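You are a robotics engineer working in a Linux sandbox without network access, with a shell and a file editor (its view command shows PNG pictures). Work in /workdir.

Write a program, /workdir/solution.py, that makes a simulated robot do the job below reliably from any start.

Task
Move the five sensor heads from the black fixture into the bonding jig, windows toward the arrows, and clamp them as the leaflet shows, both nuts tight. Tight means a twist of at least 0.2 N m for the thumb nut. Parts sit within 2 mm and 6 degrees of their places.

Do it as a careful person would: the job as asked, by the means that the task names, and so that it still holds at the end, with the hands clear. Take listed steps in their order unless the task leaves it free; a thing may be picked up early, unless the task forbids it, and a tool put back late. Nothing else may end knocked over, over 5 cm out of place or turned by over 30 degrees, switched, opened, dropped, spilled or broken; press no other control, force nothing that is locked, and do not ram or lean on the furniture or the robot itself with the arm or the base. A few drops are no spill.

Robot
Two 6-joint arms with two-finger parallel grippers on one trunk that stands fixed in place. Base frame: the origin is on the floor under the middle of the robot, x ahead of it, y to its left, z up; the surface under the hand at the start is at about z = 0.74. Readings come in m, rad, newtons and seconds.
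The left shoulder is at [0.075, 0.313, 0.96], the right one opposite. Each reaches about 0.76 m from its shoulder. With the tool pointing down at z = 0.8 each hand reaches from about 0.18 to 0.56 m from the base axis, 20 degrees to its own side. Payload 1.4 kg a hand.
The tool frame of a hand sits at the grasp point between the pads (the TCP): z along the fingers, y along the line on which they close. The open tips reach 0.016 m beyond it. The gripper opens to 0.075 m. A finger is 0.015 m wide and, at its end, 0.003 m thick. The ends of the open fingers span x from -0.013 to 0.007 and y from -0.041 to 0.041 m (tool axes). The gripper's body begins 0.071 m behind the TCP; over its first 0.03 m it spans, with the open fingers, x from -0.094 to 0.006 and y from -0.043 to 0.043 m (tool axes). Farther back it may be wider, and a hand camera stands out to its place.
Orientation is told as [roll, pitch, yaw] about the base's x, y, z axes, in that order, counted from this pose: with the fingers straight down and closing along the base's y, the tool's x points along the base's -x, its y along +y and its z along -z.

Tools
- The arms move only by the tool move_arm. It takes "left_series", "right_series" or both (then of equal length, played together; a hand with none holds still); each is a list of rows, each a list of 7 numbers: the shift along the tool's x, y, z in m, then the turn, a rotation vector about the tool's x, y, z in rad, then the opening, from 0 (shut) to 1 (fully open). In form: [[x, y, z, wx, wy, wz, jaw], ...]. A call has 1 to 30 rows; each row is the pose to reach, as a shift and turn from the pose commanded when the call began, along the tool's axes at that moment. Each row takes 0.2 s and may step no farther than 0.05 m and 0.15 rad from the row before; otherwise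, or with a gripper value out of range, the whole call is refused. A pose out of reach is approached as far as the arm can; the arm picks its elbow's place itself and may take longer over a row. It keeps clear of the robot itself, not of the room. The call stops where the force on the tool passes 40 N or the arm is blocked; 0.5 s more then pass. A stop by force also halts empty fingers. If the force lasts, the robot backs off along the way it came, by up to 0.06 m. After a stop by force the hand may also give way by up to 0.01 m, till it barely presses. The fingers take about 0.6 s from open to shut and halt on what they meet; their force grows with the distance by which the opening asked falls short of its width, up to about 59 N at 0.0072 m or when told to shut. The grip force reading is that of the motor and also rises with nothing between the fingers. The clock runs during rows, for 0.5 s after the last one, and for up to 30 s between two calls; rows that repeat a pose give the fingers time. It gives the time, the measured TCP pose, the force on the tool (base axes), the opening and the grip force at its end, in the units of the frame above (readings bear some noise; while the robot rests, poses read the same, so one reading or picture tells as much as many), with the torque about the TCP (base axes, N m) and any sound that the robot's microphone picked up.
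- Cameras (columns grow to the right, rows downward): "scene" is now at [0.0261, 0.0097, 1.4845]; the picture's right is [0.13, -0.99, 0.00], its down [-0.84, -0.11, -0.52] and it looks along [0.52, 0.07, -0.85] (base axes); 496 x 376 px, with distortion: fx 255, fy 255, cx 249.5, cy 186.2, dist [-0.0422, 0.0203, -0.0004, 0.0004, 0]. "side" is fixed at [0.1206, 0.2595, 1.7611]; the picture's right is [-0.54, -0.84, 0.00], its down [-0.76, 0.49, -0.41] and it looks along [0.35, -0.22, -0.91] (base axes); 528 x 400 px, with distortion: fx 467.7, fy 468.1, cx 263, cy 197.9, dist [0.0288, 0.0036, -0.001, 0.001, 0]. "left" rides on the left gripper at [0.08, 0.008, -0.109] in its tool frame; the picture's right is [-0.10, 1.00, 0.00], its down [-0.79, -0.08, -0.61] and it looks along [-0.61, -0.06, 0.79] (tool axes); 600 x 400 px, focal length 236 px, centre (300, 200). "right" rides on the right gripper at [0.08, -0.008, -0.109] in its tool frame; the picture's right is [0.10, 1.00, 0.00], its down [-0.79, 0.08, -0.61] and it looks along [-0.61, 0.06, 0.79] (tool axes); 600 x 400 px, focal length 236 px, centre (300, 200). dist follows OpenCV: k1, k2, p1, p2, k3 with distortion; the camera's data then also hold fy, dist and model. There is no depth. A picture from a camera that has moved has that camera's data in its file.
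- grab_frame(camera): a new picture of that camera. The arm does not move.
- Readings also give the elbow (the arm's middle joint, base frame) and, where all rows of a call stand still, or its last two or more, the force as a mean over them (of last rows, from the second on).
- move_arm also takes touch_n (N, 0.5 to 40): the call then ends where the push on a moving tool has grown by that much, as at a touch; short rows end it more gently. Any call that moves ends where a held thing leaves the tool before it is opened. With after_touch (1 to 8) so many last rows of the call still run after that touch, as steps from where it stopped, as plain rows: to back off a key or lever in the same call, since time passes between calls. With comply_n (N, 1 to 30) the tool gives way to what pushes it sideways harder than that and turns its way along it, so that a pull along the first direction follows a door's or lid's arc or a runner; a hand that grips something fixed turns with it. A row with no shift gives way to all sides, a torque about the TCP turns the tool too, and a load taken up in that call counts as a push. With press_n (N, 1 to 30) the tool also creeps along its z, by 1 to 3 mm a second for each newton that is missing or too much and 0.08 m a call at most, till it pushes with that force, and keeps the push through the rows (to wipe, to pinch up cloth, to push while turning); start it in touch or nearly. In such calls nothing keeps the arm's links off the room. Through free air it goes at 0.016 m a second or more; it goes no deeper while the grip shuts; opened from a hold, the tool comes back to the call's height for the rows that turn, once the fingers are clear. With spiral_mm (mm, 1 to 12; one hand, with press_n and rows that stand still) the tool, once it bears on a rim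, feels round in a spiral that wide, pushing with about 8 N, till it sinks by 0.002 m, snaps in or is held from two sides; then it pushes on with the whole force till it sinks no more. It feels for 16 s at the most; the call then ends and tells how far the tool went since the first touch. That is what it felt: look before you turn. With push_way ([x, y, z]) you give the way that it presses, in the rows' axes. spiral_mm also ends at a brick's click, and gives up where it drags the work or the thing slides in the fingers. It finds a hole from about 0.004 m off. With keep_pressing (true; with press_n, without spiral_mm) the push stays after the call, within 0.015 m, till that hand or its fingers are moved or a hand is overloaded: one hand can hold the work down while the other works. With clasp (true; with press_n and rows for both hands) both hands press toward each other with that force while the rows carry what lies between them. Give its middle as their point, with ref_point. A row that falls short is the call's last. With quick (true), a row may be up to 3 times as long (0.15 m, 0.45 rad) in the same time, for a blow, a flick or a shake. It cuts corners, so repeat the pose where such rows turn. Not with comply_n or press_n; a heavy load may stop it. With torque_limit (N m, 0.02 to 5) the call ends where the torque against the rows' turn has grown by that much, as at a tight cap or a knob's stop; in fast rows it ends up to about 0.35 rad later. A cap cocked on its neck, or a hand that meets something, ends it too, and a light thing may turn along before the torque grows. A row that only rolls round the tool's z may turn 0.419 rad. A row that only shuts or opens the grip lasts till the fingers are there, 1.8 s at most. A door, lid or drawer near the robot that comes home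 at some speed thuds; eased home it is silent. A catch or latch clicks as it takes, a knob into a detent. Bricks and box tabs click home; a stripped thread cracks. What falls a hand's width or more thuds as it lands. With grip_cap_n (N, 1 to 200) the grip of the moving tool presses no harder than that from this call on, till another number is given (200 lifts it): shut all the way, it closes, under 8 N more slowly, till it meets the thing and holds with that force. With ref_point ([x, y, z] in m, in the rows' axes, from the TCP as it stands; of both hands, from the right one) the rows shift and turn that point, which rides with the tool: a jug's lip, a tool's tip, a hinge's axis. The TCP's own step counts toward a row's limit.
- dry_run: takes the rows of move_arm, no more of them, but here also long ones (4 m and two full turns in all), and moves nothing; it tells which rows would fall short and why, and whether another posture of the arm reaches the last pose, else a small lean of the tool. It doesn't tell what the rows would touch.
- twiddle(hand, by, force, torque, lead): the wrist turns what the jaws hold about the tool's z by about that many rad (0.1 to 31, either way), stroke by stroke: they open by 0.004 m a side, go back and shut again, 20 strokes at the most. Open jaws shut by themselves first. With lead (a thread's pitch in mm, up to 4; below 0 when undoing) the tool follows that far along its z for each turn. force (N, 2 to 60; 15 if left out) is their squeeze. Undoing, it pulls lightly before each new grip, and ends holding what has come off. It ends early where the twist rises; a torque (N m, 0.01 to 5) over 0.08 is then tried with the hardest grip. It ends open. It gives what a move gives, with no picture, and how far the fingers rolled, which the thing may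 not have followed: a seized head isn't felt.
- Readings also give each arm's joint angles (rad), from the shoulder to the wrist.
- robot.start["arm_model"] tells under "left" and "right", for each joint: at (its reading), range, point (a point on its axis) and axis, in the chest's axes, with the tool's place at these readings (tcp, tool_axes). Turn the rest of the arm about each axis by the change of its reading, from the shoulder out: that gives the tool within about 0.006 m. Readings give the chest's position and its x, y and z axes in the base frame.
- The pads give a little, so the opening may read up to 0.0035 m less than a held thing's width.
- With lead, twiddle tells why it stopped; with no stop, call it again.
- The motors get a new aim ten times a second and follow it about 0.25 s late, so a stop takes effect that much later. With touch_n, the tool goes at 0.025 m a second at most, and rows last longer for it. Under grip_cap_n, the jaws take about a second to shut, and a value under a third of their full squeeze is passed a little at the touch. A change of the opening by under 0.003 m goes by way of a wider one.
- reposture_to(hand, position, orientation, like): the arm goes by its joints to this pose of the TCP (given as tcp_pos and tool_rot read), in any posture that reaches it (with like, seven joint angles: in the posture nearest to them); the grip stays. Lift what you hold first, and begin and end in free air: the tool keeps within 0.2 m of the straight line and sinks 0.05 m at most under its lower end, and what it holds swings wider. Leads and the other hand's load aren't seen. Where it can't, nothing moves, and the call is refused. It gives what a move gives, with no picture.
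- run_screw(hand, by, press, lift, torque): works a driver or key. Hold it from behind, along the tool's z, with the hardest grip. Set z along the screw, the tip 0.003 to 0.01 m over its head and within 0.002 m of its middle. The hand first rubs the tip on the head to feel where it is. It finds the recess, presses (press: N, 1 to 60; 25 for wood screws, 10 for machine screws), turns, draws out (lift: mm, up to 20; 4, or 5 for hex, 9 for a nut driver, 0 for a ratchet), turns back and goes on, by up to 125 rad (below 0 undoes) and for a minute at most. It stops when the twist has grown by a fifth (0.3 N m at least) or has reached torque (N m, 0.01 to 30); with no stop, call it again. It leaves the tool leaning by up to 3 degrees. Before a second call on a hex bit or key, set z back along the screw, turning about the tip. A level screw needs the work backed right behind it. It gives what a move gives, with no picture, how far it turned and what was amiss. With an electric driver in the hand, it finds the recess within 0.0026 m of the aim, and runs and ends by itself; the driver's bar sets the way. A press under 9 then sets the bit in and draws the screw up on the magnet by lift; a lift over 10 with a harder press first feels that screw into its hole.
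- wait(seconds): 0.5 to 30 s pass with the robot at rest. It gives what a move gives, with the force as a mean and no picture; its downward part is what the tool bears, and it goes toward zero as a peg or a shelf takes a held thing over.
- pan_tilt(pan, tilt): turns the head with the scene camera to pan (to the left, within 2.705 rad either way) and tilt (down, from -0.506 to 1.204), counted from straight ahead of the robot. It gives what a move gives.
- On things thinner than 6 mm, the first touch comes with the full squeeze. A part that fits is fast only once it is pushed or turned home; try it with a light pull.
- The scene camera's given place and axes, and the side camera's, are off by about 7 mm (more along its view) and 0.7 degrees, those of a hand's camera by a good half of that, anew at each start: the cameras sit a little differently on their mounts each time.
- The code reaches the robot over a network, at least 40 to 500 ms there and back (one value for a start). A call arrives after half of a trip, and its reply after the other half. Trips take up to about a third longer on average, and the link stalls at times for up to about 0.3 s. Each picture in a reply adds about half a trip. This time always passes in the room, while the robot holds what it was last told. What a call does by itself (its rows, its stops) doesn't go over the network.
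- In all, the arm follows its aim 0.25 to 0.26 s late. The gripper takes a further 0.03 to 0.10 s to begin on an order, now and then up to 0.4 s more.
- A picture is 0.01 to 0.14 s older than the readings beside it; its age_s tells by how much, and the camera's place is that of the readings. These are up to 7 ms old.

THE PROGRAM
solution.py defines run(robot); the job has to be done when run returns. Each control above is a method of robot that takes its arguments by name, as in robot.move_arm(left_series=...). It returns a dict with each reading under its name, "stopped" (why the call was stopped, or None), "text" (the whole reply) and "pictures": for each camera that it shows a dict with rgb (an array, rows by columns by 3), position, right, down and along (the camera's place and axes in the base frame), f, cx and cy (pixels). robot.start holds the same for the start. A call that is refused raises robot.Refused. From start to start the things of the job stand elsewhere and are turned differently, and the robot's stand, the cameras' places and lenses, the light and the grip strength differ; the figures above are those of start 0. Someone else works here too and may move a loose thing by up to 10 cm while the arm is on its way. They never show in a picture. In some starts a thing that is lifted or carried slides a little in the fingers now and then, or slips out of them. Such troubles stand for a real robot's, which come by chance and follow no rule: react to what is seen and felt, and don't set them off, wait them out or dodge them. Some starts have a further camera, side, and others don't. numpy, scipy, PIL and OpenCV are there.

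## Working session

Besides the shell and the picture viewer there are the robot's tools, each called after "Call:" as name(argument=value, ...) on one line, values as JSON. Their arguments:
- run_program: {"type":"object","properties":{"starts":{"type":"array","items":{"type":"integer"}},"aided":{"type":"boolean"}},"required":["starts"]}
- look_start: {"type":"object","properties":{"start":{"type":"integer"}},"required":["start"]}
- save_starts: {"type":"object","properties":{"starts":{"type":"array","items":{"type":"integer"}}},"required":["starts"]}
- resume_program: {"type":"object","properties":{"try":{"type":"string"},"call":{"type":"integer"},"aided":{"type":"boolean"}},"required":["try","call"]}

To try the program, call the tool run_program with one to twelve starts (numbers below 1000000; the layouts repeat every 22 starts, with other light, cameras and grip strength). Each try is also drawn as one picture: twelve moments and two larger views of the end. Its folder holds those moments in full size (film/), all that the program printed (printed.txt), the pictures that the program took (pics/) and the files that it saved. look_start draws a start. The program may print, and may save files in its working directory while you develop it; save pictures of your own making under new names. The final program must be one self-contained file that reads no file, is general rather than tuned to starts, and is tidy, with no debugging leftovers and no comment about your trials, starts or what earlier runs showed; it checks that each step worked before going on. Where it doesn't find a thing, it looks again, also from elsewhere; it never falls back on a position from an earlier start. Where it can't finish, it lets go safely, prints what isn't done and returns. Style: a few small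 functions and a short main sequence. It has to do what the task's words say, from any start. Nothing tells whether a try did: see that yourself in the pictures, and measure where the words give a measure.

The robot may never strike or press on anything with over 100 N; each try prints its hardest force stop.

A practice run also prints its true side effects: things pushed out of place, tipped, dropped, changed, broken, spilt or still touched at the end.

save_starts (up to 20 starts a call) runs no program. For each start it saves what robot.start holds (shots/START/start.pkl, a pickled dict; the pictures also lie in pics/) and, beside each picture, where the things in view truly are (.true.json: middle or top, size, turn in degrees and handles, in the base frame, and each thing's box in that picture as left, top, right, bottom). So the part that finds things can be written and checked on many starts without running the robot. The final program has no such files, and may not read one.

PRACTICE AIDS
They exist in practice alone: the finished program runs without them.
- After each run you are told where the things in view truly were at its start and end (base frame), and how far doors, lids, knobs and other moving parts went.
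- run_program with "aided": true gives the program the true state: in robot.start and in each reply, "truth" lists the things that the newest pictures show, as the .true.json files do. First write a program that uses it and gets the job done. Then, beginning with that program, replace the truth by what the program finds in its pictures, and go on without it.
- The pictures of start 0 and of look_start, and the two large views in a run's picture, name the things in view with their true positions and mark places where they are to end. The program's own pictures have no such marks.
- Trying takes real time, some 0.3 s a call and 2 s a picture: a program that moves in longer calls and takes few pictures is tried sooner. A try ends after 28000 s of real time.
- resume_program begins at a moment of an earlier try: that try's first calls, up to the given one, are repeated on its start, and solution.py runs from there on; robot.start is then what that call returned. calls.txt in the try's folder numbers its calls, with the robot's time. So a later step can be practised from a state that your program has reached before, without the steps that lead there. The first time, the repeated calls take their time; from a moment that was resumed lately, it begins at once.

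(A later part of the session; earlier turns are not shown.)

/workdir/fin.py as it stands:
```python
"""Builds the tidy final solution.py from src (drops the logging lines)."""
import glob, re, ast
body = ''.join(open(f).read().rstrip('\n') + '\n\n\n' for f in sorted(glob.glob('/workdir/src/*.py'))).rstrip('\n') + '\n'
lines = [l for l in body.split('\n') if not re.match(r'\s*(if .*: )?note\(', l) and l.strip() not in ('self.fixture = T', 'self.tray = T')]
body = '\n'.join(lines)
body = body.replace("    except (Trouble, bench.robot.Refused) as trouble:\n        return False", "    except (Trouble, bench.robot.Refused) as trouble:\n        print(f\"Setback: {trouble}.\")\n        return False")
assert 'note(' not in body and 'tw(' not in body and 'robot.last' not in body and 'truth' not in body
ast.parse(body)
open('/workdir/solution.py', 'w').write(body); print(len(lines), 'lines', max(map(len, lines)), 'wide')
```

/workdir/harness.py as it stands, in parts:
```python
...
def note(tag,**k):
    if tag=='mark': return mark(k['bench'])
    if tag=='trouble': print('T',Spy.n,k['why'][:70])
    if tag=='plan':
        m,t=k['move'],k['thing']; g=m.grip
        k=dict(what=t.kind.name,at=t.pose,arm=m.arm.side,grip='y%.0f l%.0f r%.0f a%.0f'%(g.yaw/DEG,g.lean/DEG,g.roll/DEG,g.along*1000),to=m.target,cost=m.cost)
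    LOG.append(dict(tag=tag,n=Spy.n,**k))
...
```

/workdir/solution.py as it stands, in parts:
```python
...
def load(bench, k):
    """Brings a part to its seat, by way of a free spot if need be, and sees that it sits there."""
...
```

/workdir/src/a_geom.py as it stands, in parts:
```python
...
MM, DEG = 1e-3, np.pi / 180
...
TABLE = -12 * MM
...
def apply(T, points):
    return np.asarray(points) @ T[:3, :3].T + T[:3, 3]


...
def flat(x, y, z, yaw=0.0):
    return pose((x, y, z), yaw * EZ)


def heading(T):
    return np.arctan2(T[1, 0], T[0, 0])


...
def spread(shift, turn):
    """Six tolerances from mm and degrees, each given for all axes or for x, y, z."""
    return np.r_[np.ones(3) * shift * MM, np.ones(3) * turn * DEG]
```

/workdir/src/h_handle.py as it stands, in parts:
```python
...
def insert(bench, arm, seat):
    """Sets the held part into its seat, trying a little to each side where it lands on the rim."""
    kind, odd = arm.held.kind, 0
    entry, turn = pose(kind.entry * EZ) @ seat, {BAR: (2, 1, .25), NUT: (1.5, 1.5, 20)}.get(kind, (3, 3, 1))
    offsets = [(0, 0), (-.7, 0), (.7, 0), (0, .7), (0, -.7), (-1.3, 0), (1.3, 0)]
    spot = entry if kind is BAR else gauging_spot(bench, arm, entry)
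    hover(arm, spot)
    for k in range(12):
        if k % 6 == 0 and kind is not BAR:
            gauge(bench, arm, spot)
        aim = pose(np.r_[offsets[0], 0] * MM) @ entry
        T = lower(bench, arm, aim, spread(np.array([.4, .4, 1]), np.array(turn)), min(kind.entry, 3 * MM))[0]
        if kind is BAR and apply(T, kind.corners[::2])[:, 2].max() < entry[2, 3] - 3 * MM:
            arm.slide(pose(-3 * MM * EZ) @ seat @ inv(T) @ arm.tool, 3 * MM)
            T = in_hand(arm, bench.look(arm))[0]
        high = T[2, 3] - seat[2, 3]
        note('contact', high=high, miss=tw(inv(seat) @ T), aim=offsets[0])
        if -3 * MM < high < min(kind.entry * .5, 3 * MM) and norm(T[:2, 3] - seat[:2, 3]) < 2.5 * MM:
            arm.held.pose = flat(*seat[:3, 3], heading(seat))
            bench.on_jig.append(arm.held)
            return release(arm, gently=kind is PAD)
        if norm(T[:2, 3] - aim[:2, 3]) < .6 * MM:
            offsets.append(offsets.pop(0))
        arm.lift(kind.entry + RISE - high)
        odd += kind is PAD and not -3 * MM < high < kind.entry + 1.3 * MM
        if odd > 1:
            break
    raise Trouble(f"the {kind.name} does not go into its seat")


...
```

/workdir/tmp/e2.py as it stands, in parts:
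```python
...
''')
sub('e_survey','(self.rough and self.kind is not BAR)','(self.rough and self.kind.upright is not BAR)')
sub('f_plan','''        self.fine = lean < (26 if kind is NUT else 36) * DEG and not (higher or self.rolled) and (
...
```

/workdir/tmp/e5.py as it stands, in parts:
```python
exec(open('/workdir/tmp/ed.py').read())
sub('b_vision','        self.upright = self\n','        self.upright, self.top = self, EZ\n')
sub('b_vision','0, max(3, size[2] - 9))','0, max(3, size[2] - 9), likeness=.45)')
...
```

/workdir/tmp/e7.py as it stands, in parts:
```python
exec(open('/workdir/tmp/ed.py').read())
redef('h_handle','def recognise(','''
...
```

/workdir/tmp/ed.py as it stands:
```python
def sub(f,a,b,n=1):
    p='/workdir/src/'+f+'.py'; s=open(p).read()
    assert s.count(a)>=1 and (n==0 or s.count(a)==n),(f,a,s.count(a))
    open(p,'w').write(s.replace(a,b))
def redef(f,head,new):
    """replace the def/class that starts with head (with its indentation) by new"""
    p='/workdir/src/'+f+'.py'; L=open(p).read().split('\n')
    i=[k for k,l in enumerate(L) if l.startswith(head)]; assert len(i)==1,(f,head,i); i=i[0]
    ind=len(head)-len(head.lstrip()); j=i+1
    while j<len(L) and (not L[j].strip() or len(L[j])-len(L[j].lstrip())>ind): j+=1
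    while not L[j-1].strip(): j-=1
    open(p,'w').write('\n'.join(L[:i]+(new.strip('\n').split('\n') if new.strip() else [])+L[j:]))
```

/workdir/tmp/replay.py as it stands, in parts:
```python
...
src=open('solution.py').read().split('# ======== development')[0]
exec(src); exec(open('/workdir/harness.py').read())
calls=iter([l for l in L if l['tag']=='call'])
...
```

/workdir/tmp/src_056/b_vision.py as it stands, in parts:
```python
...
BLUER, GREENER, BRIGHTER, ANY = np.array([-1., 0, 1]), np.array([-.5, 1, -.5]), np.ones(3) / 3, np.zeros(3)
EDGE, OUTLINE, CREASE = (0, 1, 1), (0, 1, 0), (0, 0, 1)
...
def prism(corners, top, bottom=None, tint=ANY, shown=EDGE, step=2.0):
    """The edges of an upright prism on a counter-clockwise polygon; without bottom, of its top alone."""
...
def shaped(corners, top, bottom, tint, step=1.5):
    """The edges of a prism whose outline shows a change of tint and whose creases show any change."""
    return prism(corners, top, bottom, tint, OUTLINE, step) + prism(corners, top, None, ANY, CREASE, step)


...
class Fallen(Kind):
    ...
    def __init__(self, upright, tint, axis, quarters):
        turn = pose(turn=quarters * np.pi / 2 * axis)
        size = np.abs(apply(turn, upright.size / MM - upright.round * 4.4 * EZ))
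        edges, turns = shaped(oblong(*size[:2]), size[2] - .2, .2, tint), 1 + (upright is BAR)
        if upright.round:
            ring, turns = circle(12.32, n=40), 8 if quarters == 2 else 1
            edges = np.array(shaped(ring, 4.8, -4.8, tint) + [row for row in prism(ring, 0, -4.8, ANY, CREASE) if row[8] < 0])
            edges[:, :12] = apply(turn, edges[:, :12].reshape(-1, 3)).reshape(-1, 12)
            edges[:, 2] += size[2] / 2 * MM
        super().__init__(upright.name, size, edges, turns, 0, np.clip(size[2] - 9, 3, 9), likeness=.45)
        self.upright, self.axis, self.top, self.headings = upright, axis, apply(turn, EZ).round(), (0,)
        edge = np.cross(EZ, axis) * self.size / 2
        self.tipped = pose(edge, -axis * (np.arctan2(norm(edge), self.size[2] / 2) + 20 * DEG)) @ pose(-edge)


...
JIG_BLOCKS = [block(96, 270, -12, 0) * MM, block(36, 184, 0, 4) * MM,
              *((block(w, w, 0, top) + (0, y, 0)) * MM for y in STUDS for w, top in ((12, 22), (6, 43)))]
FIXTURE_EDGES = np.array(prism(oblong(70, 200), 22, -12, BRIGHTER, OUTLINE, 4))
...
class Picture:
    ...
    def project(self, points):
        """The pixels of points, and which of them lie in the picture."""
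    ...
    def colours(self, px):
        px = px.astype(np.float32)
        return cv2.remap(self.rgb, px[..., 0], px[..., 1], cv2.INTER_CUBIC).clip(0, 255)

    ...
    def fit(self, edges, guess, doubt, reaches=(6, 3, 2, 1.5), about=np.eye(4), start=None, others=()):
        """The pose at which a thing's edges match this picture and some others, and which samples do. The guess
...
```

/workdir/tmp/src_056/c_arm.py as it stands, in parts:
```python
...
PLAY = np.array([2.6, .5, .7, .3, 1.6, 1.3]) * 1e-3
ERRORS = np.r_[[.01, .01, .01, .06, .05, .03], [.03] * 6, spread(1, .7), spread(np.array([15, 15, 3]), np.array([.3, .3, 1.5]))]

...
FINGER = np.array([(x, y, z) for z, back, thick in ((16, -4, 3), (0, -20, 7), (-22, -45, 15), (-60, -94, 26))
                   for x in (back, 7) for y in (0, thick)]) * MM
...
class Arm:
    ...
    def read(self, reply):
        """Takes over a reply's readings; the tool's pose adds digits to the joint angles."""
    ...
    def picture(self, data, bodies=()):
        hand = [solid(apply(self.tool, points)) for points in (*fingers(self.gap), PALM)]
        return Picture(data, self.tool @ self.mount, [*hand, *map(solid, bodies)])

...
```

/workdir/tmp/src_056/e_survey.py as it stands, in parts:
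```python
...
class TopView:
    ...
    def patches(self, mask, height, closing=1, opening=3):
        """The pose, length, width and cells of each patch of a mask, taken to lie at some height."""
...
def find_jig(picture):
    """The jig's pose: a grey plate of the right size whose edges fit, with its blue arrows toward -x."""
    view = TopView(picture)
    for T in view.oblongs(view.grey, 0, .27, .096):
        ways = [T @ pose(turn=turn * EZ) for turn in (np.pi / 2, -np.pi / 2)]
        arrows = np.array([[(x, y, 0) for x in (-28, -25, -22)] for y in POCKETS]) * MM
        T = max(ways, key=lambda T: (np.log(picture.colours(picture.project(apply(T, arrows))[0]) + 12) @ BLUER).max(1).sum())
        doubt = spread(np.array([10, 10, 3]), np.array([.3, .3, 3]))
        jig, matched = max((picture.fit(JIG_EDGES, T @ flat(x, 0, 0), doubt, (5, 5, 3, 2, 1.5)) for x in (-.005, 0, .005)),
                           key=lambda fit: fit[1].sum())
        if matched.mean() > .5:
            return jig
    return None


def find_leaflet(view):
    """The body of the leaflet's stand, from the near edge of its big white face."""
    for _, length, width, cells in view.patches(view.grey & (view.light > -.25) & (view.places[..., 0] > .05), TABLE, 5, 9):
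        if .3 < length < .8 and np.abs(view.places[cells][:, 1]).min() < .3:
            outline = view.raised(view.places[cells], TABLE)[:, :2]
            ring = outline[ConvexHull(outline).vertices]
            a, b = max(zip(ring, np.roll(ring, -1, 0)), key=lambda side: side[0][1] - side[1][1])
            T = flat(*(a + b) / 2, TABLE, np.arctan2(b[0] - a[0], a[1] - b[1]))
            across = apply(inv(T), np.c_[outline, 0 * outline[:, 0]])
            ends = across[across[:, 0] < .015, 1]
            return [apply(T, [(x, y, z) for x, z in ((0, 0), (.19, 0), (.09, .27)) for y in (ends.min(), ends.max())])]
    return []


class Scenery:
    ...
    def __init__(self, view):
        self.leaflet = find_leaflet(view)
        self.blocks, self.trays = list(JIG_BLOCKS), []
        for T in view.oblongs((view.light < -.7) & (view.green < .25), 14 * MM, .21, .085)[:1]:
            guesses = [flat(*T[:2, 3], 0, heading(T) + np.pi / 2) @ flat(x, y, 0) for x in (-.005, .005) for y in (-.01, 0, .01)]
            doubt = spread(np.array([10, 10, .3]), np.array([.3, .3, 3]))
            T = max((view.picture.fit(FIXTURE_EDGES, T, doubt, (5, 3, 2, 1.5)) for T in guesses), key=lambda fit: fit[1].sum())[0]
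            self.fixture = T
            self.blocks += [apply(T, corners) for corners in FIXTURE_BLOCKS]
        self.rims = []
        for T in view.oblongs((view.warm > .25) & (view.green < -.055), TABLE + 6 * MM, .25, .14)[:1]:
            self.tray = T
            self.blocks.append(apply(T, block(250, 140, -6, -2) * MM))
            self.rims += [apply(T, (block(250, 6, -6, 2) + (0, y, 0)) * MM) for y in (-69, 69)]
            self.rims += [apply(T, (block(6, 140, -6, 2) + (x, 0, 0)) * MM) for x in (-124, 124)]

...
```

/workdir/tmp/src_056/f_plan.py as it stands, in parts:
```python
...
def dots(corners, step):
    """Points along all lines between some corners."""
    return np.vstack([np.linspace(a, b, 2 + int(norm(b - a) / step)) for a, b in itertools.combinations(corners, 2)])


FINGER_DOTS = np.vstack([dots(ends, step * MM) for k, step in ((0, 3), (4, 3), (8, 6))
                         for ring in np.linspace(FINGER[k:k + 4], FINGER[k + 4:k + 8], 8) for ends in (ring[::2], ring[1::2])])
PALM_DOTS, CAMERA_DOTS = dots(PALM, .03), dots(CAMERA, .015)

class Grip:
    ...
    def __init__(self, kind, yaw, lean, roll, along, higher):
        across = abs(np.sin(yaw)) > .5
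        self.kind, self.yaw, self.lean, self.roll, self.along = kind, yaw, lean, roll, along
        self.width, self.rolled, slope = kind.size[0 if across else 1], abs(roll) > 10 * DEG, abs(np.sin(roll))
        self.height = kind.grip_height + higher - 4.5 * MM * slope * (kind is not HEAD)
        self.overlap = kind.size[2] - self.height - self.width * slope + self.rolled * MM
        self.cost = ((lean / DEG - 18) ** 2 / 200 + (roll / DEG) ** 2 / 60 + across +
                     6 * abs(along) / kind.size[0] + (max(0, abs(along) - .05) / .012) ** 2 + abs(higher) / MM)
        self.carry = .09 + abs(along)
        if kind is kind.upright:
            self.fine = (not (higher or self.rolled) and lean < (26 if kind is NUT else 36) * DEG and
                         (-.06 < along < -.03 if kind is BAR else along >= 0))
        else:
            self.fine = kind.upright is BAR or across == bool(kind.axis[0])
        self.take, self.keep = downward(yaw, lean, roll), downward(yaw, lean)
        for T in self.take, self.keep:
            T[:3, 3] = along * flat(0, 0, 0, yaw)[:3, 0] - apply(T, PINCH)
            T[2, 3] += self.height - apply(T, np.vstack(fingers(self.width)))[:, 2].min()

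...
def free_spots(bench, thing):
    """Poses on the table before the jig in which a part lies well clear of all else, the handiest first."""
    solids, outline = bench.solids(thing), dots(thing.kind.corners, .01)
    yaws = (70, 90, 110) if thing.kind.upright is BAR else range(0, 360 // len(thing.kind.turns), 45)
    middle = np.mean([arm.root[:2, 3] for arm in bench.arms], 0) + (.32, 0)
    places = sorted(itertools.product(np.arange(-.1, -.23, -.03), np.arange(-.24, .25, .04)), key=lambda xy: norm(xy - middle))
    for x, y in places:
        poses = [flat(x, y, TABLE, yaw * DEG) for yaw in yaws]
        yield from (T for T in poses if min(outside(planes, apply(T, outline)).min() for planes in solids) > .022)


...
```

```bash
cd /workdir && python3 - <<'EOF'
exec(open('/workdir/tmp/ed.py').read())
sub('e_survey',"    for _, length, width, cells in view.patches(view.grey & (view.light > -.25) & (view.places[..., 0] > .05), TABLE, 5, 9):","    for _, length, _, cells in view.patches(view.grey & (view.light > -.25) & (view.places[..., 0] > .05), TABLE, 5, 9):")
sub('e_survey',"        self.leaflet = find_leaflet(view)\n        self.blocks, self.trays = list(JIG_BLOCKS), []\n","        self.leaflet, self.blocks, self.rims = find_leaflet(view), list(JIG_BLOCKS), []\n")
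sub('e_survey',"        self.rims = []\n","")
sub('e_survey',"            self.fixture = T\n","")
sub('e_survey',"            self.tray = T\n","")
sub('e_survey',"""            guesses = [flat(*T[:2, 3], 0, heading(T) + np.pi / 2) @ flat(x, y, 0) for x in (-.005, .005) for y in (-.01, 0, .01)]
            doubt = spread(np.array([10, 10, .3]), np.array([.3, .3, 3]))
            T = max((view.picture.fit(FIXTURE_EDGES, T, doubt, (5, 3, 2, 1.5)) for T in guesses), key=lambda fit: fit[1].sum())[0]
""","""            T, doubt = flat(*T[:2, 3], 0, heading(T) + np.pi / 2), spread((10, 10, .3), (.3, .3, 3))
            fits = [view.picture.fit(FIXTURE_EDGES, T @ flat(x, y, 0), doubt, (5, 3, 2, 1.5))
                    for x in (-.005, .005) for y in (-.01, 0, .01)]
            T = max(fits, key=lambda fit: fit[1].sum())[0]
""")
sub('e_survey',"""        T = max(ways, key=lambda T: (np.log(picture.colours(picture.project(apply(T, arrows))[0]) + 12) @ BLUER).max(1).sum())
""","""        blues = [np.log(picture.colours(picture.project(apply(T, arrows))[0]) + 12) @ BLUER for T in ways]
        T = ways[np.max(blues, 2).sum(1).argmax()]
""")
sub('f_plan',"        self.kind, self.yaw, self.lean, self.roll, self.along = kind, yaw, lean, roll, along\n","        self.kind, self.yaw, self.lean = kind, yaw, lean\n")
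sub('f_plan',"""FINGER_DOTS = np.vstack([dots(ends, step * MM) for k, step in ((0, 3), (4, 3), (8, 6))
                         for ring in np.linspace(FINGER[k:k + 4], FINGER[k + 4:k + 8], 8) for ends in (ring[::2], ring[1::2])])""","""FINGER_DOTS = np.vstack([dots(ends, step * MM) for k, step in ((0, 3), (4, 3), (8, 6))
                         for ring in np.linspace(FINGER[k:k + 4], FINGER[k + 4:k + 8], 8)
                         for ends in (ring[::2], ring[1::2])])""")
sub('f_plan',"""    places = sorted(itertools.product(np.arange(-.1, -.23, -.03), np.arange(-.24, .25, .04)), key=lambda xy: norm(xy - middle))
    for x, y in places:""","""    places = itertools.product(np.arange(-.1, -.23, -.03), np.arange(-.24, .25, .04))
    for x, y in sorted(places, key=lambda xy: norm(xy - middle)):""")
sub('b_vision',"""            edges = np.array(shaped(ring, 4.8, -4.8, tint) + [row for row in prism(ring, 0, -4.8, ANY, CREASE) if row[8] < 0])
""","""            lower = [row for row in prism(ring, 0, -4.8, ANY, CREASE) if row[8] < 0]
            edges = np.array(shaped(ring, 4.8, -4.8, tint) + lower)
""")
sub('c_arm',"ERRORS = np.r_[[.01, .01, .01, .06, .05, .03], [.03] * 6, spread(1, .7), spread(np.array([15, 15, 3]), np.array([.3, .3, 1.5]))]","ERRORS = np.r_[[.01, .01, .01, .06, .05, .03], [.03] * 6, spread(1, .7), spread((15, 15, 3), (.3, .3, 1.5))]")
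import re,glob
for f in glob.glob('/workdir/src/*.py'):
    s=open(f).read(); o=s
    for _ in range(2):
        s=re.sub(r'(spread\((?:[^()]|\([^()]*\))*?)np\.array\(\[([^\[\]]*)\]\)',r'\1(\2)',s)
    s=s.replace('spread(np.array([.4, .4, 1]), np.array(turn))','spread((.4, .4, 1), turn)').replace('spread((.4, .4, 1), np.array(turn))','spread((.4, .4, 1), turn)')
    if s!=o: open(f,'w').write(s)
h=open('/workdir/harness.py').read()
h=h.replace("grip='y%.0f l%.0f r%.0f a%.0f'%(g.yaw/DEG,g.lean/DEG,g.roll/DEG,g.along*1000)","grip='y%.0f l%.0f %s c%.1f'%(g.yaw/DEG,g.lean/DEG,'R' if g.rolled else '',g.cost)")
open('/workdir/harness.py','w').write(h)
EOF
grep -n "spread(" src/*.py | cut -c1-170; grep -n "\.roll\b\|\.along\b" src/*.py; python3 fin.py; python3 tmp/lint.py
```

```text
src/a_geom.py:68:def spread(shift, turn):
src/c_arm.py:13:ERRORS = np.r_[[.01, .01, .01, .06, .05, .03], [.03] * 6, spread(1, .7), spread((15, 15, 3), (.3, .3, 1.5))]
src/c_arm.py:116:            w = 1 / spread(.7, .2)
src/d_cal.py:44:            fits.append(picture.fit(JIG_EDGES, guess, spread(20, 6), (12, 12, 8, 4, 2, 1.5)))
src/e_survey.py:64:        doubt = spread((10, 10, 3), (.3, .3, 3))
src/e_survey.py:92:            T, doubt = flat(*T[:2, 3], 0, heading(T) + np.pi / 2), spread((10, 10, .3), (.3, .3, 3))
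src/g_bench.py:72:        jig, matched = arm.picture(shot, others + held + fixture).fit(JIG_EDGES, np.eye(4), spread(1.5, .5), about=arm.tool)
src/h_handle.py:23:    T, share = picture.find(kind, guesses, span, spread(doubt, (loose, loose, 10)))
src/h_handle.py:29:        other, better = picture.find(kind, guesses, .005, spread(doubt + (1, 1, 0), (5, 5, 10)))
src/h_handle.py:59:        T, share = picture.find(kind, guesses, .016, spread((4, 4, .6), (.05, .05, 10)))
src/h_handle.py:109:            T, matched = picture.fit(kind.edges, T, spread(2, 5), (3, 2, 1.5, 1.5), pose(mark), others=pictures[:1])
src/h_handle.py:124:        seen, share = picture.find(kind, [T], .008, spread((3, 1, 2), (.5, 3, 1)))
src/h_handle.py:128:        seen, share = picture.find(kind, [T], .008, spread((2, 1, .02), (.5, 1.2, .5)), about)
src/h_handle.py:185:        arm.sink_to(line_up(arm, aim, spread((1.2, 1, 1.2), (3, 4, 2.5)), rise)[2, 3])
src/h_handle.py:226:    note('held', miss=miss / spread(1, 1), fixed=arm.fixed)
src/h_handle.py:299:        T, ray = lower(bench, arm, spot, spread(np.array([1.5, 1.5 if spot[2, 3] < MM else 1, 1]), 3), 0)
src/h_handle.py:322:        T = lower(bench, arm, aim, spread((.4, .4, 1), turn), min(kind.entry, 3 * MM))[0]
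src/b_vision.py:40:    sides = np.roll(ring, -1, 0) - ring
src/b_vision.py:43:    for a, b, n, before in zip(ring, ring + sides, normals, np.roll(normals, 1, 0)):
src/e_survey.py:78:            a, b = max(zip(ring, np.roll(ring, -1, 0)), key=lambda side: side[0][1] - side[1][1])
1625 lines 125 wide
unused def run
undefined set()
long []
longest [(34, 'come_beside'), (27, 'insert'), (25, 'search'), (22, 'turn_down'), (22, 'locate'), (20, 'let_go'), (20, 'examine'), (18, 'run')]
[660, 33566]
```

```bash
cd /workdir && python3 - <<'EOF'
exec(open('/workdir/tmp/ed.py').read())
sub('h_handle',"spread(np.array([1.5, 1.5 if spot[2, 3] < MM else 1, 1]), 3)","spread((1.5, 1.5 if spot[2, 3] < MM else 1, 1), 3)")
s=open('/workdir/solution.py').read()
for p in (660,33566): print(repr(s[p-60:p+40]))
EOF
python3 fin.py && python3 - <<'EOF'
import pickle,glob,numpy as np,cv2,sys
def mod(path):
    g={'__name__':'m'}; exec(compile(open(path).read().split('# ======== development')[0],path,'exec'),g); g['note']=lambda *a,**k:None; return g
new,old=mod('/workdir/solution.py'),mod('/workdir/tmp/solution_056.py')
for d in sorted(glob.glob('/workdir/runs/056_*'))[:6]:
    L=pickle.load(open(d+'/log.pkl','rb'))
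    shot=[l for l in L if l['tag']=='call' and l['name']=='grab_frame'][0]['r']['pictures']['scene']; shot['rgb']=cv2.imdecode(shot['rgb'],1)
    out=[]
    for g in new,old:
        W=g['flat'](.5,0,.74-g['TABLE']); jig=g['find_jig'](g['Picture'](shot,np.linalg.inv(W)@g['camera_pose'](shot)))
        sc=g['Scenery'](g['TopView'](g['Picture'](shot,np.linalg.inv(W@jig)@g['camera_pose'](shot))))
        out.append(np.r_[jig.ravel(),np.vstack(sc.blocks+sc.rims+sc.leaflet).ravel()])
    print(d[-3:],np.abs(out[0]-out[1]).max())
EOF
cp solution.py tmp/solution_059.py; rm -rf tmp/src_059; cp -r src tmp/src_059
```

```text
'---------------------------------------------------- geometry\n\ndef pose(shift=(0, 0, 0), turn=(0, 0,'
'------------------------------------------------- calibration\n\ndef viewpoint(arm, target, turn=0.0, '
1625 lines 125 wide
132 0.0
133 0.0
134 0.0
135 0.0
136 0.0
137 0.0
```

Call:
run_program(starts=[143,144,145,146,147,148,149,150,151,152,153,155], aided=false)

```text
start 143: the program ran to its end; ended at 2265 s after 1038 calls; force stops 0; side effects: none; picture: runs/059_start143/film.png
truly, at the start (base frame, m): sensor head middle [0.52, 0.413, 0.779], turned -90.0 degrees; pressure pad middle [0.385, 0.046, 0.745], turned 173.0 degrees; sensor head middle [0.52, 0.374, 0.779], turned -90.0 degrees; pressure pad middle [0.585, -0.031, 0.745], turned -141.0 degrees; sensor head middle [0.52, 0.335, 0.779], turned -90.0 degrees; pressure pad middle [0.404, -0.396, 0.745], turned 17.0 degrees; sensor head middle [0.52, 0.296, 0.779], turned -90.0 degrees; pressure pad middle [0.315, -0.065, 0.745], turned 102.0 degrees; sensor head middle [0.52, 0.257, 0.779], turned -90.0 degrees; pressure pad middle [0.659, -0.171,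 0.745], turned -106.0 degrees; clamp bar middle [0.641, -0.012, 0.745], turned -84.0 degrees; thumb nut middle [0.537, -0.352, 0.751], turned 158.0 degrees; thumb nut middle [0.526, -0.409, 0.747], turned 161.0 degrees; kitting tray middle [0.505, -0.255, 0.744], turned -90.0 degrees
truly, at the end (base frame, m): sensor head middle [0.5, 0.122, 0.761], turned 0.0 degrees; pressure pad middle [0.5, -0.022, 0.767], turned -180.0 degrees; sensor head middle [0.5, 0.086, 0.761], turned 0.0 degrees; pressure pad middle [0.5, 0.086, 0.767], turned -180.0 degrees; sensor head middle [0.5, 0.05, 0.761], turned 0.0 degrees; pressure pad middle [0.5, 0.122, 0.767], turned 0.0 degrees; sensor head middle [0.5, 0.014, 0.761], turned 0.0 degrees; pressure pad middle [0.5, 0.05, 0.767], turned -180.0 degrees; sensor head middle [0.5, -0.022, 0.761], turned 0.0 degrees; pressure pad middle [0.5, 0.014, 0.767], turned 0.0 degrees; clamp bar middle [0.499, 0.051, 0.779], turned -90.0 degrees; thumb nut middle [0.5, -0.058, 0.791], turned 175.0 degrees; thumb nut middle [0.5, 0.158, 0.791], turned -147.0 degrees
Setback: the pressure pad is not where it was.
Done: five sensor heads are clamped in the jig, and both nuts are tight.

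start 144: the program ran to its end; ended at 2374 s after 1047 calls; force stops 0; side effects: none; picture: runs/059_start144/film.png
truly, at the start (base frame, m): sensor head middle [0.52, 0.413, 0.779], turned -90.0 degrees; pressure pad middle [0.361, 0.028, 0.745], turned 15.0 degrees; sensor head middle [0.52, 0.374, 0.779], turned -90.0 degrees; pressure pad middle [0.582, -0.062, 0.745], turned -137.0 degrees; sensor head middle [0.52, 0.335, 0.779], turned -90.0 degrees; pressure pad middle [0.574, -0.346, 0.749], turned -150.0 degrees; sensor head middle [0.52, 0.296, 0.779], turned -90.0 degrees; pressure pad middle [0.673, -0.153, 0.745], turned -138.0 degrees; sensor head middle [0.52, 0.257, 0.779], turned -90.0 degrees; pressure pad middle [0.365, -0.083, 0.745], turned 21.0 degrees; clamp bar middle [0.631, 0.017, 0.745], turned -87.0 degrees; thumb nut middle [0.304, -0.155, 0.747], turned 136.0 degrees; thumb nut middle [0.463, -0.437, 0.747], turned -81.0 degrees; kitting tray middle [0.526, -0.264, 0.744], turned -90.0 degrees
truly, at the end (base frame, m): sensor head middle [0.5, 0.122, 0.761], turned 0.0 degrees; pressure pad middle [0.5, 0.014, 0.767], turned 0.0 degrees; sensor head middle [0.5, 0.086, 0.761], turned 0.0 degrees; pressure pad middle [0.5, 0.086, 0.767], turned -180.0 degrees; sensor head middle [0.5, 0.05, 0.761], turned 0.0 degrees; pressure pad middle [0.5, 0.122, 0.767], turned -180.0 degrees; sensor head middle [0.5, 0.014, 0.761], turned 0.0 degrees; pressure pad middle [0.5, -0.022, 0.767], turned -179.0 degrees; sensor head middle [0.5, -0.022, 0.761], turned 0.0 degrees; pressure pad middle [0.5, 0.05, 0.767], turned 0.0 degrees; clamp bar middle [0.501, 0.05, 0.779], turned -90.0 degrees; thumb nut middle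 [0.5, -0.058, 0.791], turned 90.0 degrees; thumb nut middle [0.5, 0.158, 0.791], turned -28.0 degrees
Setback: the thumb nut is not where it was.
Done: five sensor heads are clamped in the jig, and both nuts are tight.

start 145: the program ran to its end; ended at 2540 s after 1185 calls; force stops 0; side effects: none; picture: runs/059_start145/film.png
truly, at the start (base frame, m): sensor head middle [0.52, 0.463, 0.779], turned -90.0 degrees; pressure pad middle [0.356, 0.081, 0.745], turned -117.0 degrees; sensor head middle [0.52, 0.424, 0.779], turned -90.0 degrees; pressure pad middle [0.638, -0.152, 0.745], turned -143.0 degrees; sensor head middle [0.52, 0.385, 0.779], turned -90.0 degrees; pressure pad middle [0.608, -0.014, 0.745], turned 9.0 degrees; sensor head middle [0.52, 0.346, 0.779], turned -90.0 degrees; pressure pad middle [0.339, 0.002, 0.745], turned 39.0 degrees; sensor head middle [0.52, 0.307, 0.779], turned -90.0 degrees; pressure pad middle [0.628, -0.075, 0.745], turned 124.0 degrees; clamp bar middle [0.617, 0.212, 0.745], turned 69.0 degrees; thumb nut middle [0.622, 0.066, 0.747], turned 80.0 degrees; thumb nut middle [0.353, -0.165, 0.747], turned 141.0 degrees; kitting tray middle [0.505, -0.205, 0.744], turned -90.0 degrees
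truly, at the end (base frame, m): sensor head middle [0.5, 0.172, 0.761], turned 0.0 degrees; pressure pad middle [0.5, 0.064, 0.767], turned 0.0 degrees; sensor head middle [0.5, 0.136, 0.761], turned 0.0 degrees; pressure pad middle [0.5, 0.173, 0.767], turned -180.0 degrees; sensor head middle [0.5, 0.1, 0.761], turned 0.0 degrees; pressure pad middle [0.5, 0.1, 0.767], turned -180.0 degrees; sensor head middle [0.5, 0.064, 0.761], turned 0.0 degrees; pressure pad middle [0.5, 0.029, 0.767], turned 0.0 degrees; sensor head middle [0.5, 0.028, 0.761], turned 0.0 degrees; pressure pad middle [0.5, 0.137, 0.767], turned 180.0 degrees; clamp bar middle [0.501, 0.1, 0.779], turned -90.0 degrees; thumb nut middle [0.5, -0.008, 0.791], turned 85.0 degrees; thumb nut middle [0.5, 0.208, 0.791], turned -97.0 degrees
Setback: the left arm stopped: stopped in row 11 (left hand): the held thing left the tool; the commanded pose is now the measured one.
Setback: not all parts are within easy reach.
Setback: the left arm stopped: stopped in row 11 (left hand): the held thing left the tool; the commanded pose is now the measured one.
Setback: the thumb nut is not where it was.
Setback: the fingers did not shut on the thumb nut.
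Done: five sensor heads are clamped in the jig, and both nuts are tight.

start 146: the program ran to its end; ended at 2156 s after 1040 calls; force stops 0; side effects: none; picture: runs/059_start146/film.png
truly, at the start (base frame, m): sensor head middle [0.52, 0.413, 0.779], turned -90.0 degrees; pressure pad middle [0.527, -0.187, 0.749], turned -62.0 degrees; sensor head middle [0.52, 0.374, 0.779], turned -90.0 degrees; pressure pad middle [0.506, -0.352, 0.749], turned -15.0 degrees; sensor head middle [0.52, 0.335, 0.779], turned -90.0 degrees; pressure pad middle [0.368, -0.022, 0.745], turned 137.0 degrees; sensor head middle [0.52, 0.296, 0.779], turned -90.0 degrees; pressure pad middle [0.602, -0.439, 0.745], turned 164.0 degrees; sensor head middle [0.52, 0.257, 0.779], turned -90.0 degrees; pressure pad middle [0.35, -0.32, 0.745], turned 9.0 degrees; clamp bar middle [0.641, 0.107, 0.745], turned -80.0 degrees; thumb nut middle [0.369, 0.1, 0.747], turned 119.0 degrees; thumb nut middle [0.61, -0.077, 0.747], turned -38.0 degrees; kitting tray middle [0.505, -0.255, 0.744], turned -90.0 degrees
truly, at the end (base frame, m): sensor head middle [0.5, 0.122, 0.761], turned 0.0 degrees; pressure pad middle [0.5, 0.014, 0.767], turned 0.0 degrees; sensor head middle [0.5, 0.086, 0.761], turned 0.0 degrees; pressure pad middle [0.5, 0.086, 0.767], turned 0.0 degrees; sensor head middle [0.5, 0.05, 0.761], turned 0.0 degrees; pressure pad middle [0.5, -0.022, 0.767], turned -180.0 degrees; sensor head middle [0.5, 0.014, 0.761], turned 0.0 degrees; pressure pad middle [0.5, 0.122, 0.767], turned -179.0 degrees; sensor head middle [0.5, -0.022, 0.761], turned 0.0 degrees; pressure pad middle [0.5, 0.05, 0.767], turned 0.0 degrees; clamp bar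 middle [0.499, 0.051, 0.779], turned -90.0 degrees; thumb nut middle [0.5, -0.058, 0.791], turned 46.0 degrees; thumb nut middle [0.5, 0.158, 0.791], turned -32.0 degrees
Setback: the fingers did not shut on the sensor head.
Setback: the right arm stopped: stopped in row 1 (right hand): the held thing left the tool; the commanded pose is now the measured one.
Done: five sensor heads are clamped in the jig, and both nuts are tight.

start 147: the program ran to its end; ended at 2731 s after 1399 calls; force stops 0; side effects: none; picture: runs/059_start147/film.png
truly, at the start (base frame, m): sensor head middle [0.57, 0.413, 0.779], turned -90.0 degrees; pressure pad middle [0.44, -0.444, 0.745], turned 139.0 degrees; sensor head middle [0.57, 0.374, 0.779], turned -90.0 degrees; pressure pad middle [0.549, -0.364, 0.749], turned 7.0 degrees; sensor head middle [0.57, 0.335, 0.779], turned -90.0 degrees; pressure pad middle [0.416, -0.26, 0.745], turned 54.0 degrees; sensor head middle [0.57, 0.296, 0.779], turned -90.0 degrees; pressure pad middle [0.402, -0.117, 0.745], turned 118.0 degrees; sensor head middle [0.57, 0.257, 0.779], turned -90.0 degrees; pressure pad middle [0.413, -0.011, 0.745], turned -166.0 degrees; clamp bar middle [0.428, 0.233, 0.745], turned 55.0 degrees; thumb nut middle [0.658, 0.014, 0.747], turned 16.0 degrees; thumb nut middle [0.707, -0.265, 0.747], turned 114.0 degrees; kitting tray middle [0.555, -0.255, 0.744], turned -90.0 degrees
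truly, at the end (base frame, m): sensor head middle [0.55, 0.122, 0.761], turned 0.0 degrees; pressure pad middle [0.55, 0.122, 0.767], turned 180.0 degrees; sensor head middle [0.55, 0.086, 0.761], turned 0.0 degrees; pressure pad middle [0.55, 0.086, 0.767], turned 0.0 degrees; sensor head middle [0.55, 0.05, 0.761], turned 0.0 degrees; pressure pad middle [0.55, 0.05, 0.767], turned -1.0 degrees; sensor head middle [0.55, 0.014, 0.761], turned 0.0 degrees; pressure pad middle [0.55, 0.014, 0.767], turned 180.0 degrees; sensor head middle [0.55, -0.022, 0.761], turned 0.0 degrees; pressure pad middle [0.55, -0.022, 0.767], turned 180.0 degrees; clamp bar middle [0.55, 0.051, 0.779], turned -90.0 degrees; thumb nut middle [0.55, 0.158, 0.791], turned -10.0 degrees; thumb nut middle [0.55, -0.058, 0.791], turned 120.0 degrees
Setback: the sensor head is not where it was.
Setback: the sensor head does not go into its seat.
Setback: the fingers did not shut on the sensor head.
Setback: the fingers did not shut on the sensor head.
Setback: the sensor head is not where it was.
Setback: the sensor head is not where it was.
Done: five sensor heads are clamped in the jig, and both nuts are tight.

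start 148: the program ran to its end; ended at 2089 s after 958 calls; force stops 0; side effects: none; picture: runs/059_start148/film.png
truly, at the start (base frame, m): sensor head middle [0.52, 0.363, 0.779], turned -90.0 degrees; pressure pad middle [0.429, -0.362, 0.745], turned -23.0 degrees; sensor head middle [0.52, 0.324, 0.779], turned -90.0 degrees; pressure pad middle [0.588, -0.156, 0.745], turned -95.0 degrees; sensor head middle [0.52, 0.285, 0.779], turned -90.0 degrees; pressure pad middle [0.455, -0.305, 0.745], turned 12.0 degrees; sensor head middle [0.52, 0.246, 0.779], turned -90.0 degrees; pressure pad middle [0.664, -0.013, 0.745], turned 111.0 degrees; sensor head middle [0.52, 0.207, 0.779], turned -90.0 degrees; pressure pad middle [0.4, -0.141, 0.745], turned -90.0 degrees; clamp bar middle [0.302, 0.088, 0.745], turned 76.0 degrees; thumb nut middle [0.357, -0.079, 0.747], turned 24.0 degrees; thumb nut middle [0.574, -0.257, 0.751], turned 125.0 degrees; kitting tray middle [0.541, -0.353, 0.744], turned -90.0 degrees
truly, at the end (base frame, m): sensor head middle [0.5, 0.072, 0.761], turned 0.0 degrees; pressure pad middle [0.5, 0.072, 0.767], turned 0.0 degrees; sensor head middle [0.5, 0.036, 0.761], turned 0.0 degrees; pressure pad middle [0.5, 0.0, 0.767], turned -180.0 degrees; sensor head middle [0.5, 0.0, 0.761], turned 0.0 degrees; pressure pad middle [0.5, 0.036, 0.767], turned 0.0 degrees; sensor head middle [0.5, -0.036, 0.761], turned 0.0 degrees; pressure pad middle [0.5, -0.036, 0.767], turned 180.0 degrees; sensor head middle [0.5, -0.072, 0.761], turned 0.0 degrees; pressure pad middle [0.5, -0.072, 0.767], turned 180.0 degrees; clamp bar middle [0.5, 0.001, 0.779], turned 90.0 degrees; thumb nut middle [0.5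, -0.108, 0.791], turned -27.0 degrees; thumb nut middle [0.5, 0.108, 0.791], turned 162.0 degrees
Setback: the left arm stopped: stopped in row 8 (left hand): the held thing left the tool; the commanded pose is now the measured one.
Done: five sensor heads are clamped in the jig, and both nuts are tight.

start 149: the program ran to its end; ended at 2153 s after 1023 calls; force stops 0; side effects: none; picture: runs/059_start149/film.png
truly, at the start (base frame, m): sensor head middle [0.52, 0.413, 0.779], turned -90.0 degrees; pressure pad middle [0.372, 0.107, 0.745], turned -169.0 degrees; sensor head middle [0.52, 0.374, 0.779], turned -90.0 degrees; pressure pad middle [0.661, -0.153, 0.745], turned 16.0 degrees; sensor head middle [0.52, 0.335, 0.779], turned -90.0 degrees; pressure pad middle [0.343, -0.099, 0.745], turned 165.0 degrees; sensor head middle [0.52, 0.296, 0.779], turned -90.0 degrees; pressure pad middle [0.319, -0.286, 0.745], turned 55.0 degrees; sensor head middle [0.52, 0.257, 0.779], turned -90.0 degrees; pressure pad middle [0.397, -0.052, 0.745], turned -159.0 degrees; clamp bar middle [0.61, 0.142, 0.745], turned -97.0 degrees; thumb nut middle [0.462, -0.28, 0.751], turned -90.0 degrees; thumb nut middle [0.634, -0.084, 0.747], turned -48.0 degrees; kitting tray middle [0.505, -0.255, 0.744], turned -90.0 degrees
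truly, at the end (base frame, m): sensor head middle [0.5, 0.122, 0.761], turned 0.0 degrees; pressure pad middle [0.5, 0.014, 0.767], turned -179.0 degrees; sensor head middle [0.5, 0.086, 0.761], turned 0.0 degrees; pressure pad middle [0.5, 0.086, 0.767], turned 180.0 degrees; sensor head middle [0.5, 0.05, 0.761], turned 0.0 degrees; pressure pad middle [0.5, 0.05, 0.767], turned -180.0 degrees; sensor head middle [0.5, 0.014, 0.761], turned 0.0 degrees; pressure pad middle [0.5, 0.122, 0.767], turned 1.0 degrees; sensor head middle [0.5, -0.022, 0.761], turned 0.0 degrees; pressure pad middle [0.5, -0.022, 0.767], turned -180.0 degrees; clamp bar middle [0.5, 0.05, 0.779], turned -90.0 degrees; thumb nut middle [0.5, -0.058, 0.791], turned -99.0 degrees; thumb nut middle [0.5, 0.158, 0.791], turned -15.0 degrees
Setback: the pressure pad is not where it was.
Done: five sensor heads are clamped in the jig, and both nuts are tight.

start 150: the program ran to its end; ended at 2007 s after 944 calls; force stops 0; side effects: none; picture: runs/059_start150/film.png
truly, at the start (base frame, m): sensor head middle [0.52, 0.363, 0.779], turned -90.0 degrees; pressure pad middle [0.365, 0.041, 0.745], turned 176.0 degrees; sensor head middle [0.52, 0.324, 0.779], turned -90.0 degrees; pressure pad middle [0.317, -0.356, 0.745], turned -83.0 degrees; sensor head middle [0.52, 0.285, 0.779], turned -90.0 degrees; pressure pad middle [0.381, -0.093, 0.745], turned -91.0 degrees; sensor head middle [0.52, 0.246, 0.779], turned -90.0 degrees; pressure pad middle [0.543, -0.326, 0.749], turned 49.0 degrees; sensor head middle [0.52, 0.207, 0.779], turned -90.0 degrees; pressure pad middle [0.362, -0.308, 0.745], turned 152.0 degrees; clamp bar middle [0.633, 0.095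, 0.745], turned 77.0 degrees; thumb nut middle [0.654, -0.194, 0.747], turned -31.0 degrees; thumb nut middle [0.394, -0.038, 0.747], turned 74.0 degrees; kitting tray middle [0.525, -0.325, 0.744], turned -88.0 degrees
truly, at the end (base frame, m): sensor head middle [0.5, 0.072, 0.761], turned 0.0 degrees; pressure pad middle [0.5, -0.036, 0.767], turned 179.0 degrees; sensor head middle [0.5, 0.036, 0.761], turned 0.0 degrees; pressure pad middle [0.5, 0.072, 0.767], turned 0.0 degrees; sensor head middle [0.5, 0.0, 0.761], turned 0.0 degrees; pressure pad middle [0.5, -0.072, 0.767], turned -180.0 degrees; sensor head middle [0.5, -0.036, 0.761], turned 0.0 degrees; pressure pad middle [0.5, 0.036, 0.767], turned 0.0 degrees; sensor head middle [0.5, -0.072, 0.761], turned 0.0 degrees; pressure pad middle [0.5, 0.0, 0.767], turned 180.0 degrees; clamp bar middle [0.499, -0.001, 0.779], turned 90.0 degrees; thumb nut middle [0.5, 0.108, 0.791], turned -15.0 degrees; thumb nut middle [0.5, -0.108, 0.791], turned 56.0 degrees; kitting tray middle [0.525, -0.325, 0.744], turned -88.0 degrees
Done: five sensor heads are clamped in the jig, and both nuts are tight.

start 151: the program ran to its end; ended at 1958 s after 965 calls; force stops 0; side effects: none; picture: runs/059_start151/film.png
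truly, at the start (base frame, m): sensor head middle [0.52, 0.363, 0.779], turned -90.0 degrees; pressure pad middle [0.652, -0.391, 0.745], turned -35.0 degrees; sensor head middle [0.52, 0.324, 0.779], turned -90.0 degrees; pressure pad middle [0.396, -0.319, 0.745], turned 177.0 degrees; sensor head middle [0.52, 0.285, 0.779], turned -90.0 degrees; pressure pad middle [0.411, 0.049, 0.745], turned 45.0 degrees; sensor head middle [0.52, 0.246, 0.779], turned -90.0 degrees; pressure pad middle [0.354, -0.023, 0.745], turned -36.0 degrees; sensor head middle [0.52, 0.207, 0.779], turned -90.0 degrees; pressure pad middle [0.49, -0.337, 0.749], turned -122.0 degrees; clamp bar middle [0.639, -0.109, 0.745], turned 87.0 degrees; thumb nut middle [0.313, -0.221, 0.747], turned -15.0 degrees; thumb nut middle [0.292, -0.282, 0.747], turned -18.0 degrees; kitting tray middle [0.505, -0.305, 0.744], turned -90.0 degrees
truly, at the end (base frame, m): sensor head middle [0.5, 0.072, 0.761], turned 0.0 degrees; pressure pad middle [0.5, 0.072, 0.767], turned 0.0 degrees; sensor head middle [0.5, 0.036, 0.761], turned 0.0 degrees; pressure pad middle [0.5, 0.0, 0.767], turned 180.0 degrees; sensor head middle [0.5, 0.0, 0.761], turned 0.0 degrees; pressure pad middle [0.5, -0.036, 0.767], turned 0.0 degrees; sensor head middle [0.5, -0.036, 0.761], turned 0.0 degrees; pressure pad middle [0.5, -0.072, 0.767], turned 0.0 degrees; sensor head middle [0.5, -0.072, 0.761], turned 0.0 degrees; pressure pad middle [0.5, 0.036, 0.767], turned 180.0 degrees; clamp bar middle [0.499, -0.001, 0.779], turned 90.0 degrees; thumb nut middle [0.5, -0.108, 0.791], turned -56.0 degrees; thumb nut middle [0.5, 0.108, 0.791], turned 88.0 degrees
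Setback: the sensor head does not sit right.
Done: five sensor heads are clamped in the jig, and both nuts are tight.

start 152: the program ran to its end; ended at 2500 s after 1167 calls; force stops 0; side effects: none; picture: runs/059_start152/film.png
truly, at the start (base frame, m): sensor head middle [0.52, 0.413, 0.779], turned -90.0 degrees; pressure pad middle [0.415, -0.03, 0.745], turned -151.0 degrees; sensor head middle [0.52, 0.374, 0.779], turned -90.0 degrees; pressure pad middle [0.587, -0.106, 0.745], turned -14.0 degrees; sensor head middle [0.52, 0.335, 0.779], turned -90.0 degrees; pressure pad middle [0.318, -0.089, 0.745], turned -93.0 degrees; sensor head middle [0.52, 0.296, 0.779], turned -90.0 degrees; pressure pad middle [0.633, -0.151, 0.745], turned 166.0 degrees; sensor head middle [0.52, 0.257, 0.779], turned -90.0 degrees; pressure pad middle [0.538, -0.203, 0.749], turned 64.0 degrees; clamp bar middle [0.61, 0.117, 0.745], turned -81.0 degrees; thumb nut middle [0.524, -0.337, 0.751], turned 24.0 degrees; thumb nut middle [0.299, -0.329, 0.747], turned 78.0 degrees; kitting tray middle [0.505, -0.255, 0.744], turned -90.0 degrees
truly, at the end (base frame, m): sensor head middle [0.5, 0.122, 0.761], turned 0.0 degrees; pressure pad middle [0.5, -0.022, 0.767], turned 180.0 degrees; sensor head middle [0.5, 0.086, 0.761], turned 0.0 degrees; pressure pad middle [0.5, 0.05, 0.767], turned -1.0 degrees; sensor head middle [0.5, 0.05, 0.761], turned 0.0 degrees; pressure pad middle [0.5, 0.014, 0.767], turned 0.0 degrees; sensor head middle [0.5, 0.014, 0.761], turned 0.0 degrees; pressure pad middle [0.499, 0.122, 0.767], turned 180.0 degrees; sensor head middle [0.5, -0.022, 0.761], turned 0.0 degrees; pressure pad middle [0.5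, 0.086, 0.767], turned 0.0 degrees; clamp bar middle [0.501, 0.051, 0.779], turned -90.0 degrees; thumb nut middle [0.5, 0.158, 0.791], turned 78.0 degrees; thumb nut middle [0.5, -0.058, 0.791], turned 26.0 degrees
Setback: the sensor head does not go into its seat.
Setback: the sensor head is not where it was.
Done: five sensor heads are clamped in the jig, and both nuts are tight.

start 153: the program ran to its end; ended at 2371 s after 1211 calls; force stops 0; side effects: none; picture: runs/059_start153/film.png
truly, at the start (base frame, m): sensor head middle [0.52, 0.413, 0.779], turned -90.0 degrees; pressure pad middle [0.39, 0.041, 0.745], turned -79.0 degrees; sensor head middle [0.52, 0.374, 0.779], turned -90.0 degrees; pressure pad middle [0.35, -0.308, 0.745], turned -68.0 degrees; sensor head middle [0.52, 0.335, 0.779], turned -90.0 degrees; pressure pad middle [0.504, -0.251, 0.749], turned -156.0 degrees; sensor head middle [0.52, 0.296, 0.779], turned -90.0 degrees; pressure pad middle [0.407, -0.377, 0.745], turned 51.0 degrees; sensor head middle [0.52, 0.257, 0.779], turned -90.0 degrees; pressure pad middle [0.35, -0.37, 0.745], turned -83.0 degrees; clamp bar middle [0.607, 0.102, 0.745], turned -94.0 degrees; thumb nut middle [0.721, -0.189, 0.747], turned -104.0 degrees; thumb nut middle [0.298, -0.022, 0.747], turned -160.0 degrees; kitting tray middle [0.532, -0.281, 0.744], turned -90.0 degrees
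truly, at the end (base frame, m): sensor head middle [0.5, 0.122, 0.761], turned 0.0 degrees; pressure pad middle [0.5, -0.022, 0.767], turned 180.0 degrees; sensor head middle [0.5, 0.086, 0.761], turned 0.0 degrees; pressure pad middle [0.5, 0.05, 0.767], turned 0.0 degrees; sensor head middle [0.5, 0.05, 0.761], turned 0.0 degrees; pressure pad middle [0.5, 0.014, 0.767], turned -180.0 degrees; sensor head middle [0.5, 0.014, 0.761], turned 0.0 degrees; pressure pad middle [0.5, 0.123, 0.767], turned 0.0 degrees; sensor head middle [0.5, -0.022, 0.761], turned 0.0 degrees; pressure pad middle [0.5, 0.087, 0.767], turned 0.0 degrees; clamp bar middle [0.5, 0.05, 0.779], turned -90.0 degrees; thumb nut middle [0.5, 0.158, 0.791], turned -71.0 degrees; thumb nut middle [0.5, -0.058, 0.791], turned -126.0 degrees
Setback: the right arm stopped: stopped in row 12 (right hand): the held thing left the tool; the commanded pose is now the measured one.
Done: five sensor heads are clamped in the jig, and both nuts are tight.

start 155: the program ran to its end; ended at 2267 s after 1155 calls; force stops 0; side effects: none; picture: runs/059_start155/film.png
truly, at the start (base frame, m): sensor head middle [0.57, 0.363, 0.779], turned -90.0 degrees; pressure pad middle [0.44, 0.002, 0.745], turned -19.0 degrees; sensor head middle [0.57, 0.324, 0.779], turned -90.0 degrees; pressure pad middle [0.704, -0.029, 0.745], turned -81.0 degrees; sensor head middle [0.57, 0.285, 0.779], turned -90.0 degrees; pressure pad middle [0.461, -0.247, 0.745], turned 63.0 degrees; sensor head middle [0.57, 0.246, 0.779], turned -90.0 degrees; pressure pad middle [0.545, -0.223, 0.749], turned 83.0 degrees; sensor head middle [0.57, 0.207, 0.779], turned -90.0 degrees; pressure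 pad middle [0.56, -0.366, 0.749], turned -46.0 degrees; clamp bar middle [0.648, 0.037, 0.745], turned -85.0 degrees; thumb nut middle [0.661, -0.127, 0.747], turned 128.0 degrees; thumb nut middle [0.384, -0.114, 0.747], turned -159.0 degrees; kitting tray middle [0.575, -0.321, 0.744], turned -92.0 degrees
truly, at the end (base frame, m): sensor head middle [0.55, 0.072, 0.761], turned 0.0 degrees; pressure pad middle [0.55, -0.036, 0.767], turned 1.0 degrees; sensor head middle [0.55, 0.036, 0.761], turned 0.0 degrees; pressure pad middle [0.55, -0.072, 0.767], turned -180.0 degrees; sensor head middle [0.55, 0.0, 0.761], turned 0.0 degrees; pressure pad middle [0.55, 0.036, 0.767], turned 0.0 degrees; sensor head middle [0.55, -0.036, 0.761], turned 0.0 degrees; pressure pad middle [0.55, 0.0, 0.767], turned 0.0 degrees; sensor head middle [0.55, -0.072, 0.761], turned 0.0 degrees; pressure pad middle [0.55, 0.072, 0.767], turned 0.0 degrees; clamp bar middle [0.55, -0.001, 0.779], turned -90.0 degrees; thumb nut middle [0.55, 0.108, 0.791], turned 30.0 degrees; thumb nut middle [0.55, -0.108, 0.791], turned 107.0 degrees
Setback: the pressure pad is not where it was.
Setback: not all parts are within easy reach.
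Setback: the left arm stopped: stopped in row 10 (left hand): the held thing left the tool; the commanded pose is now the measured one.
Done: five sensor heads are clamped in the jig, and both nuts are tight.
```

```bash
cd /workdir && cmp solution.py tmp/solution_059.py && ls runs/059_start147 runs/059_start147/film && tail -5 runs/059_start147/calls.txt | cut -c1-400 && ls runs/059_start147/pics | wc -l && ls runs/059_start147/pics | tail -4
```

```text
runs/059_start147:
calls.txt
film
film.png
pics
printed.txt
solution.py

runs/059_start147/film:
00_0s.png
01_101s.png
02_272s.png
03_570s.png
04_751s.png
05_957s.png
06_1179s.png
07_1368s.png
08_1539s.png
09_1827s.png
10_2228s.png
11_2731s.png
1395 2717.4 s grab_frame
1396 2722.1 s move_arm
1397 2722.2 s grab_frame
1398 2727.1 s move_arm
1399 2730.7 s move_arm
880
992_left.json
992_left.png
998_left.json
998_left.png
```

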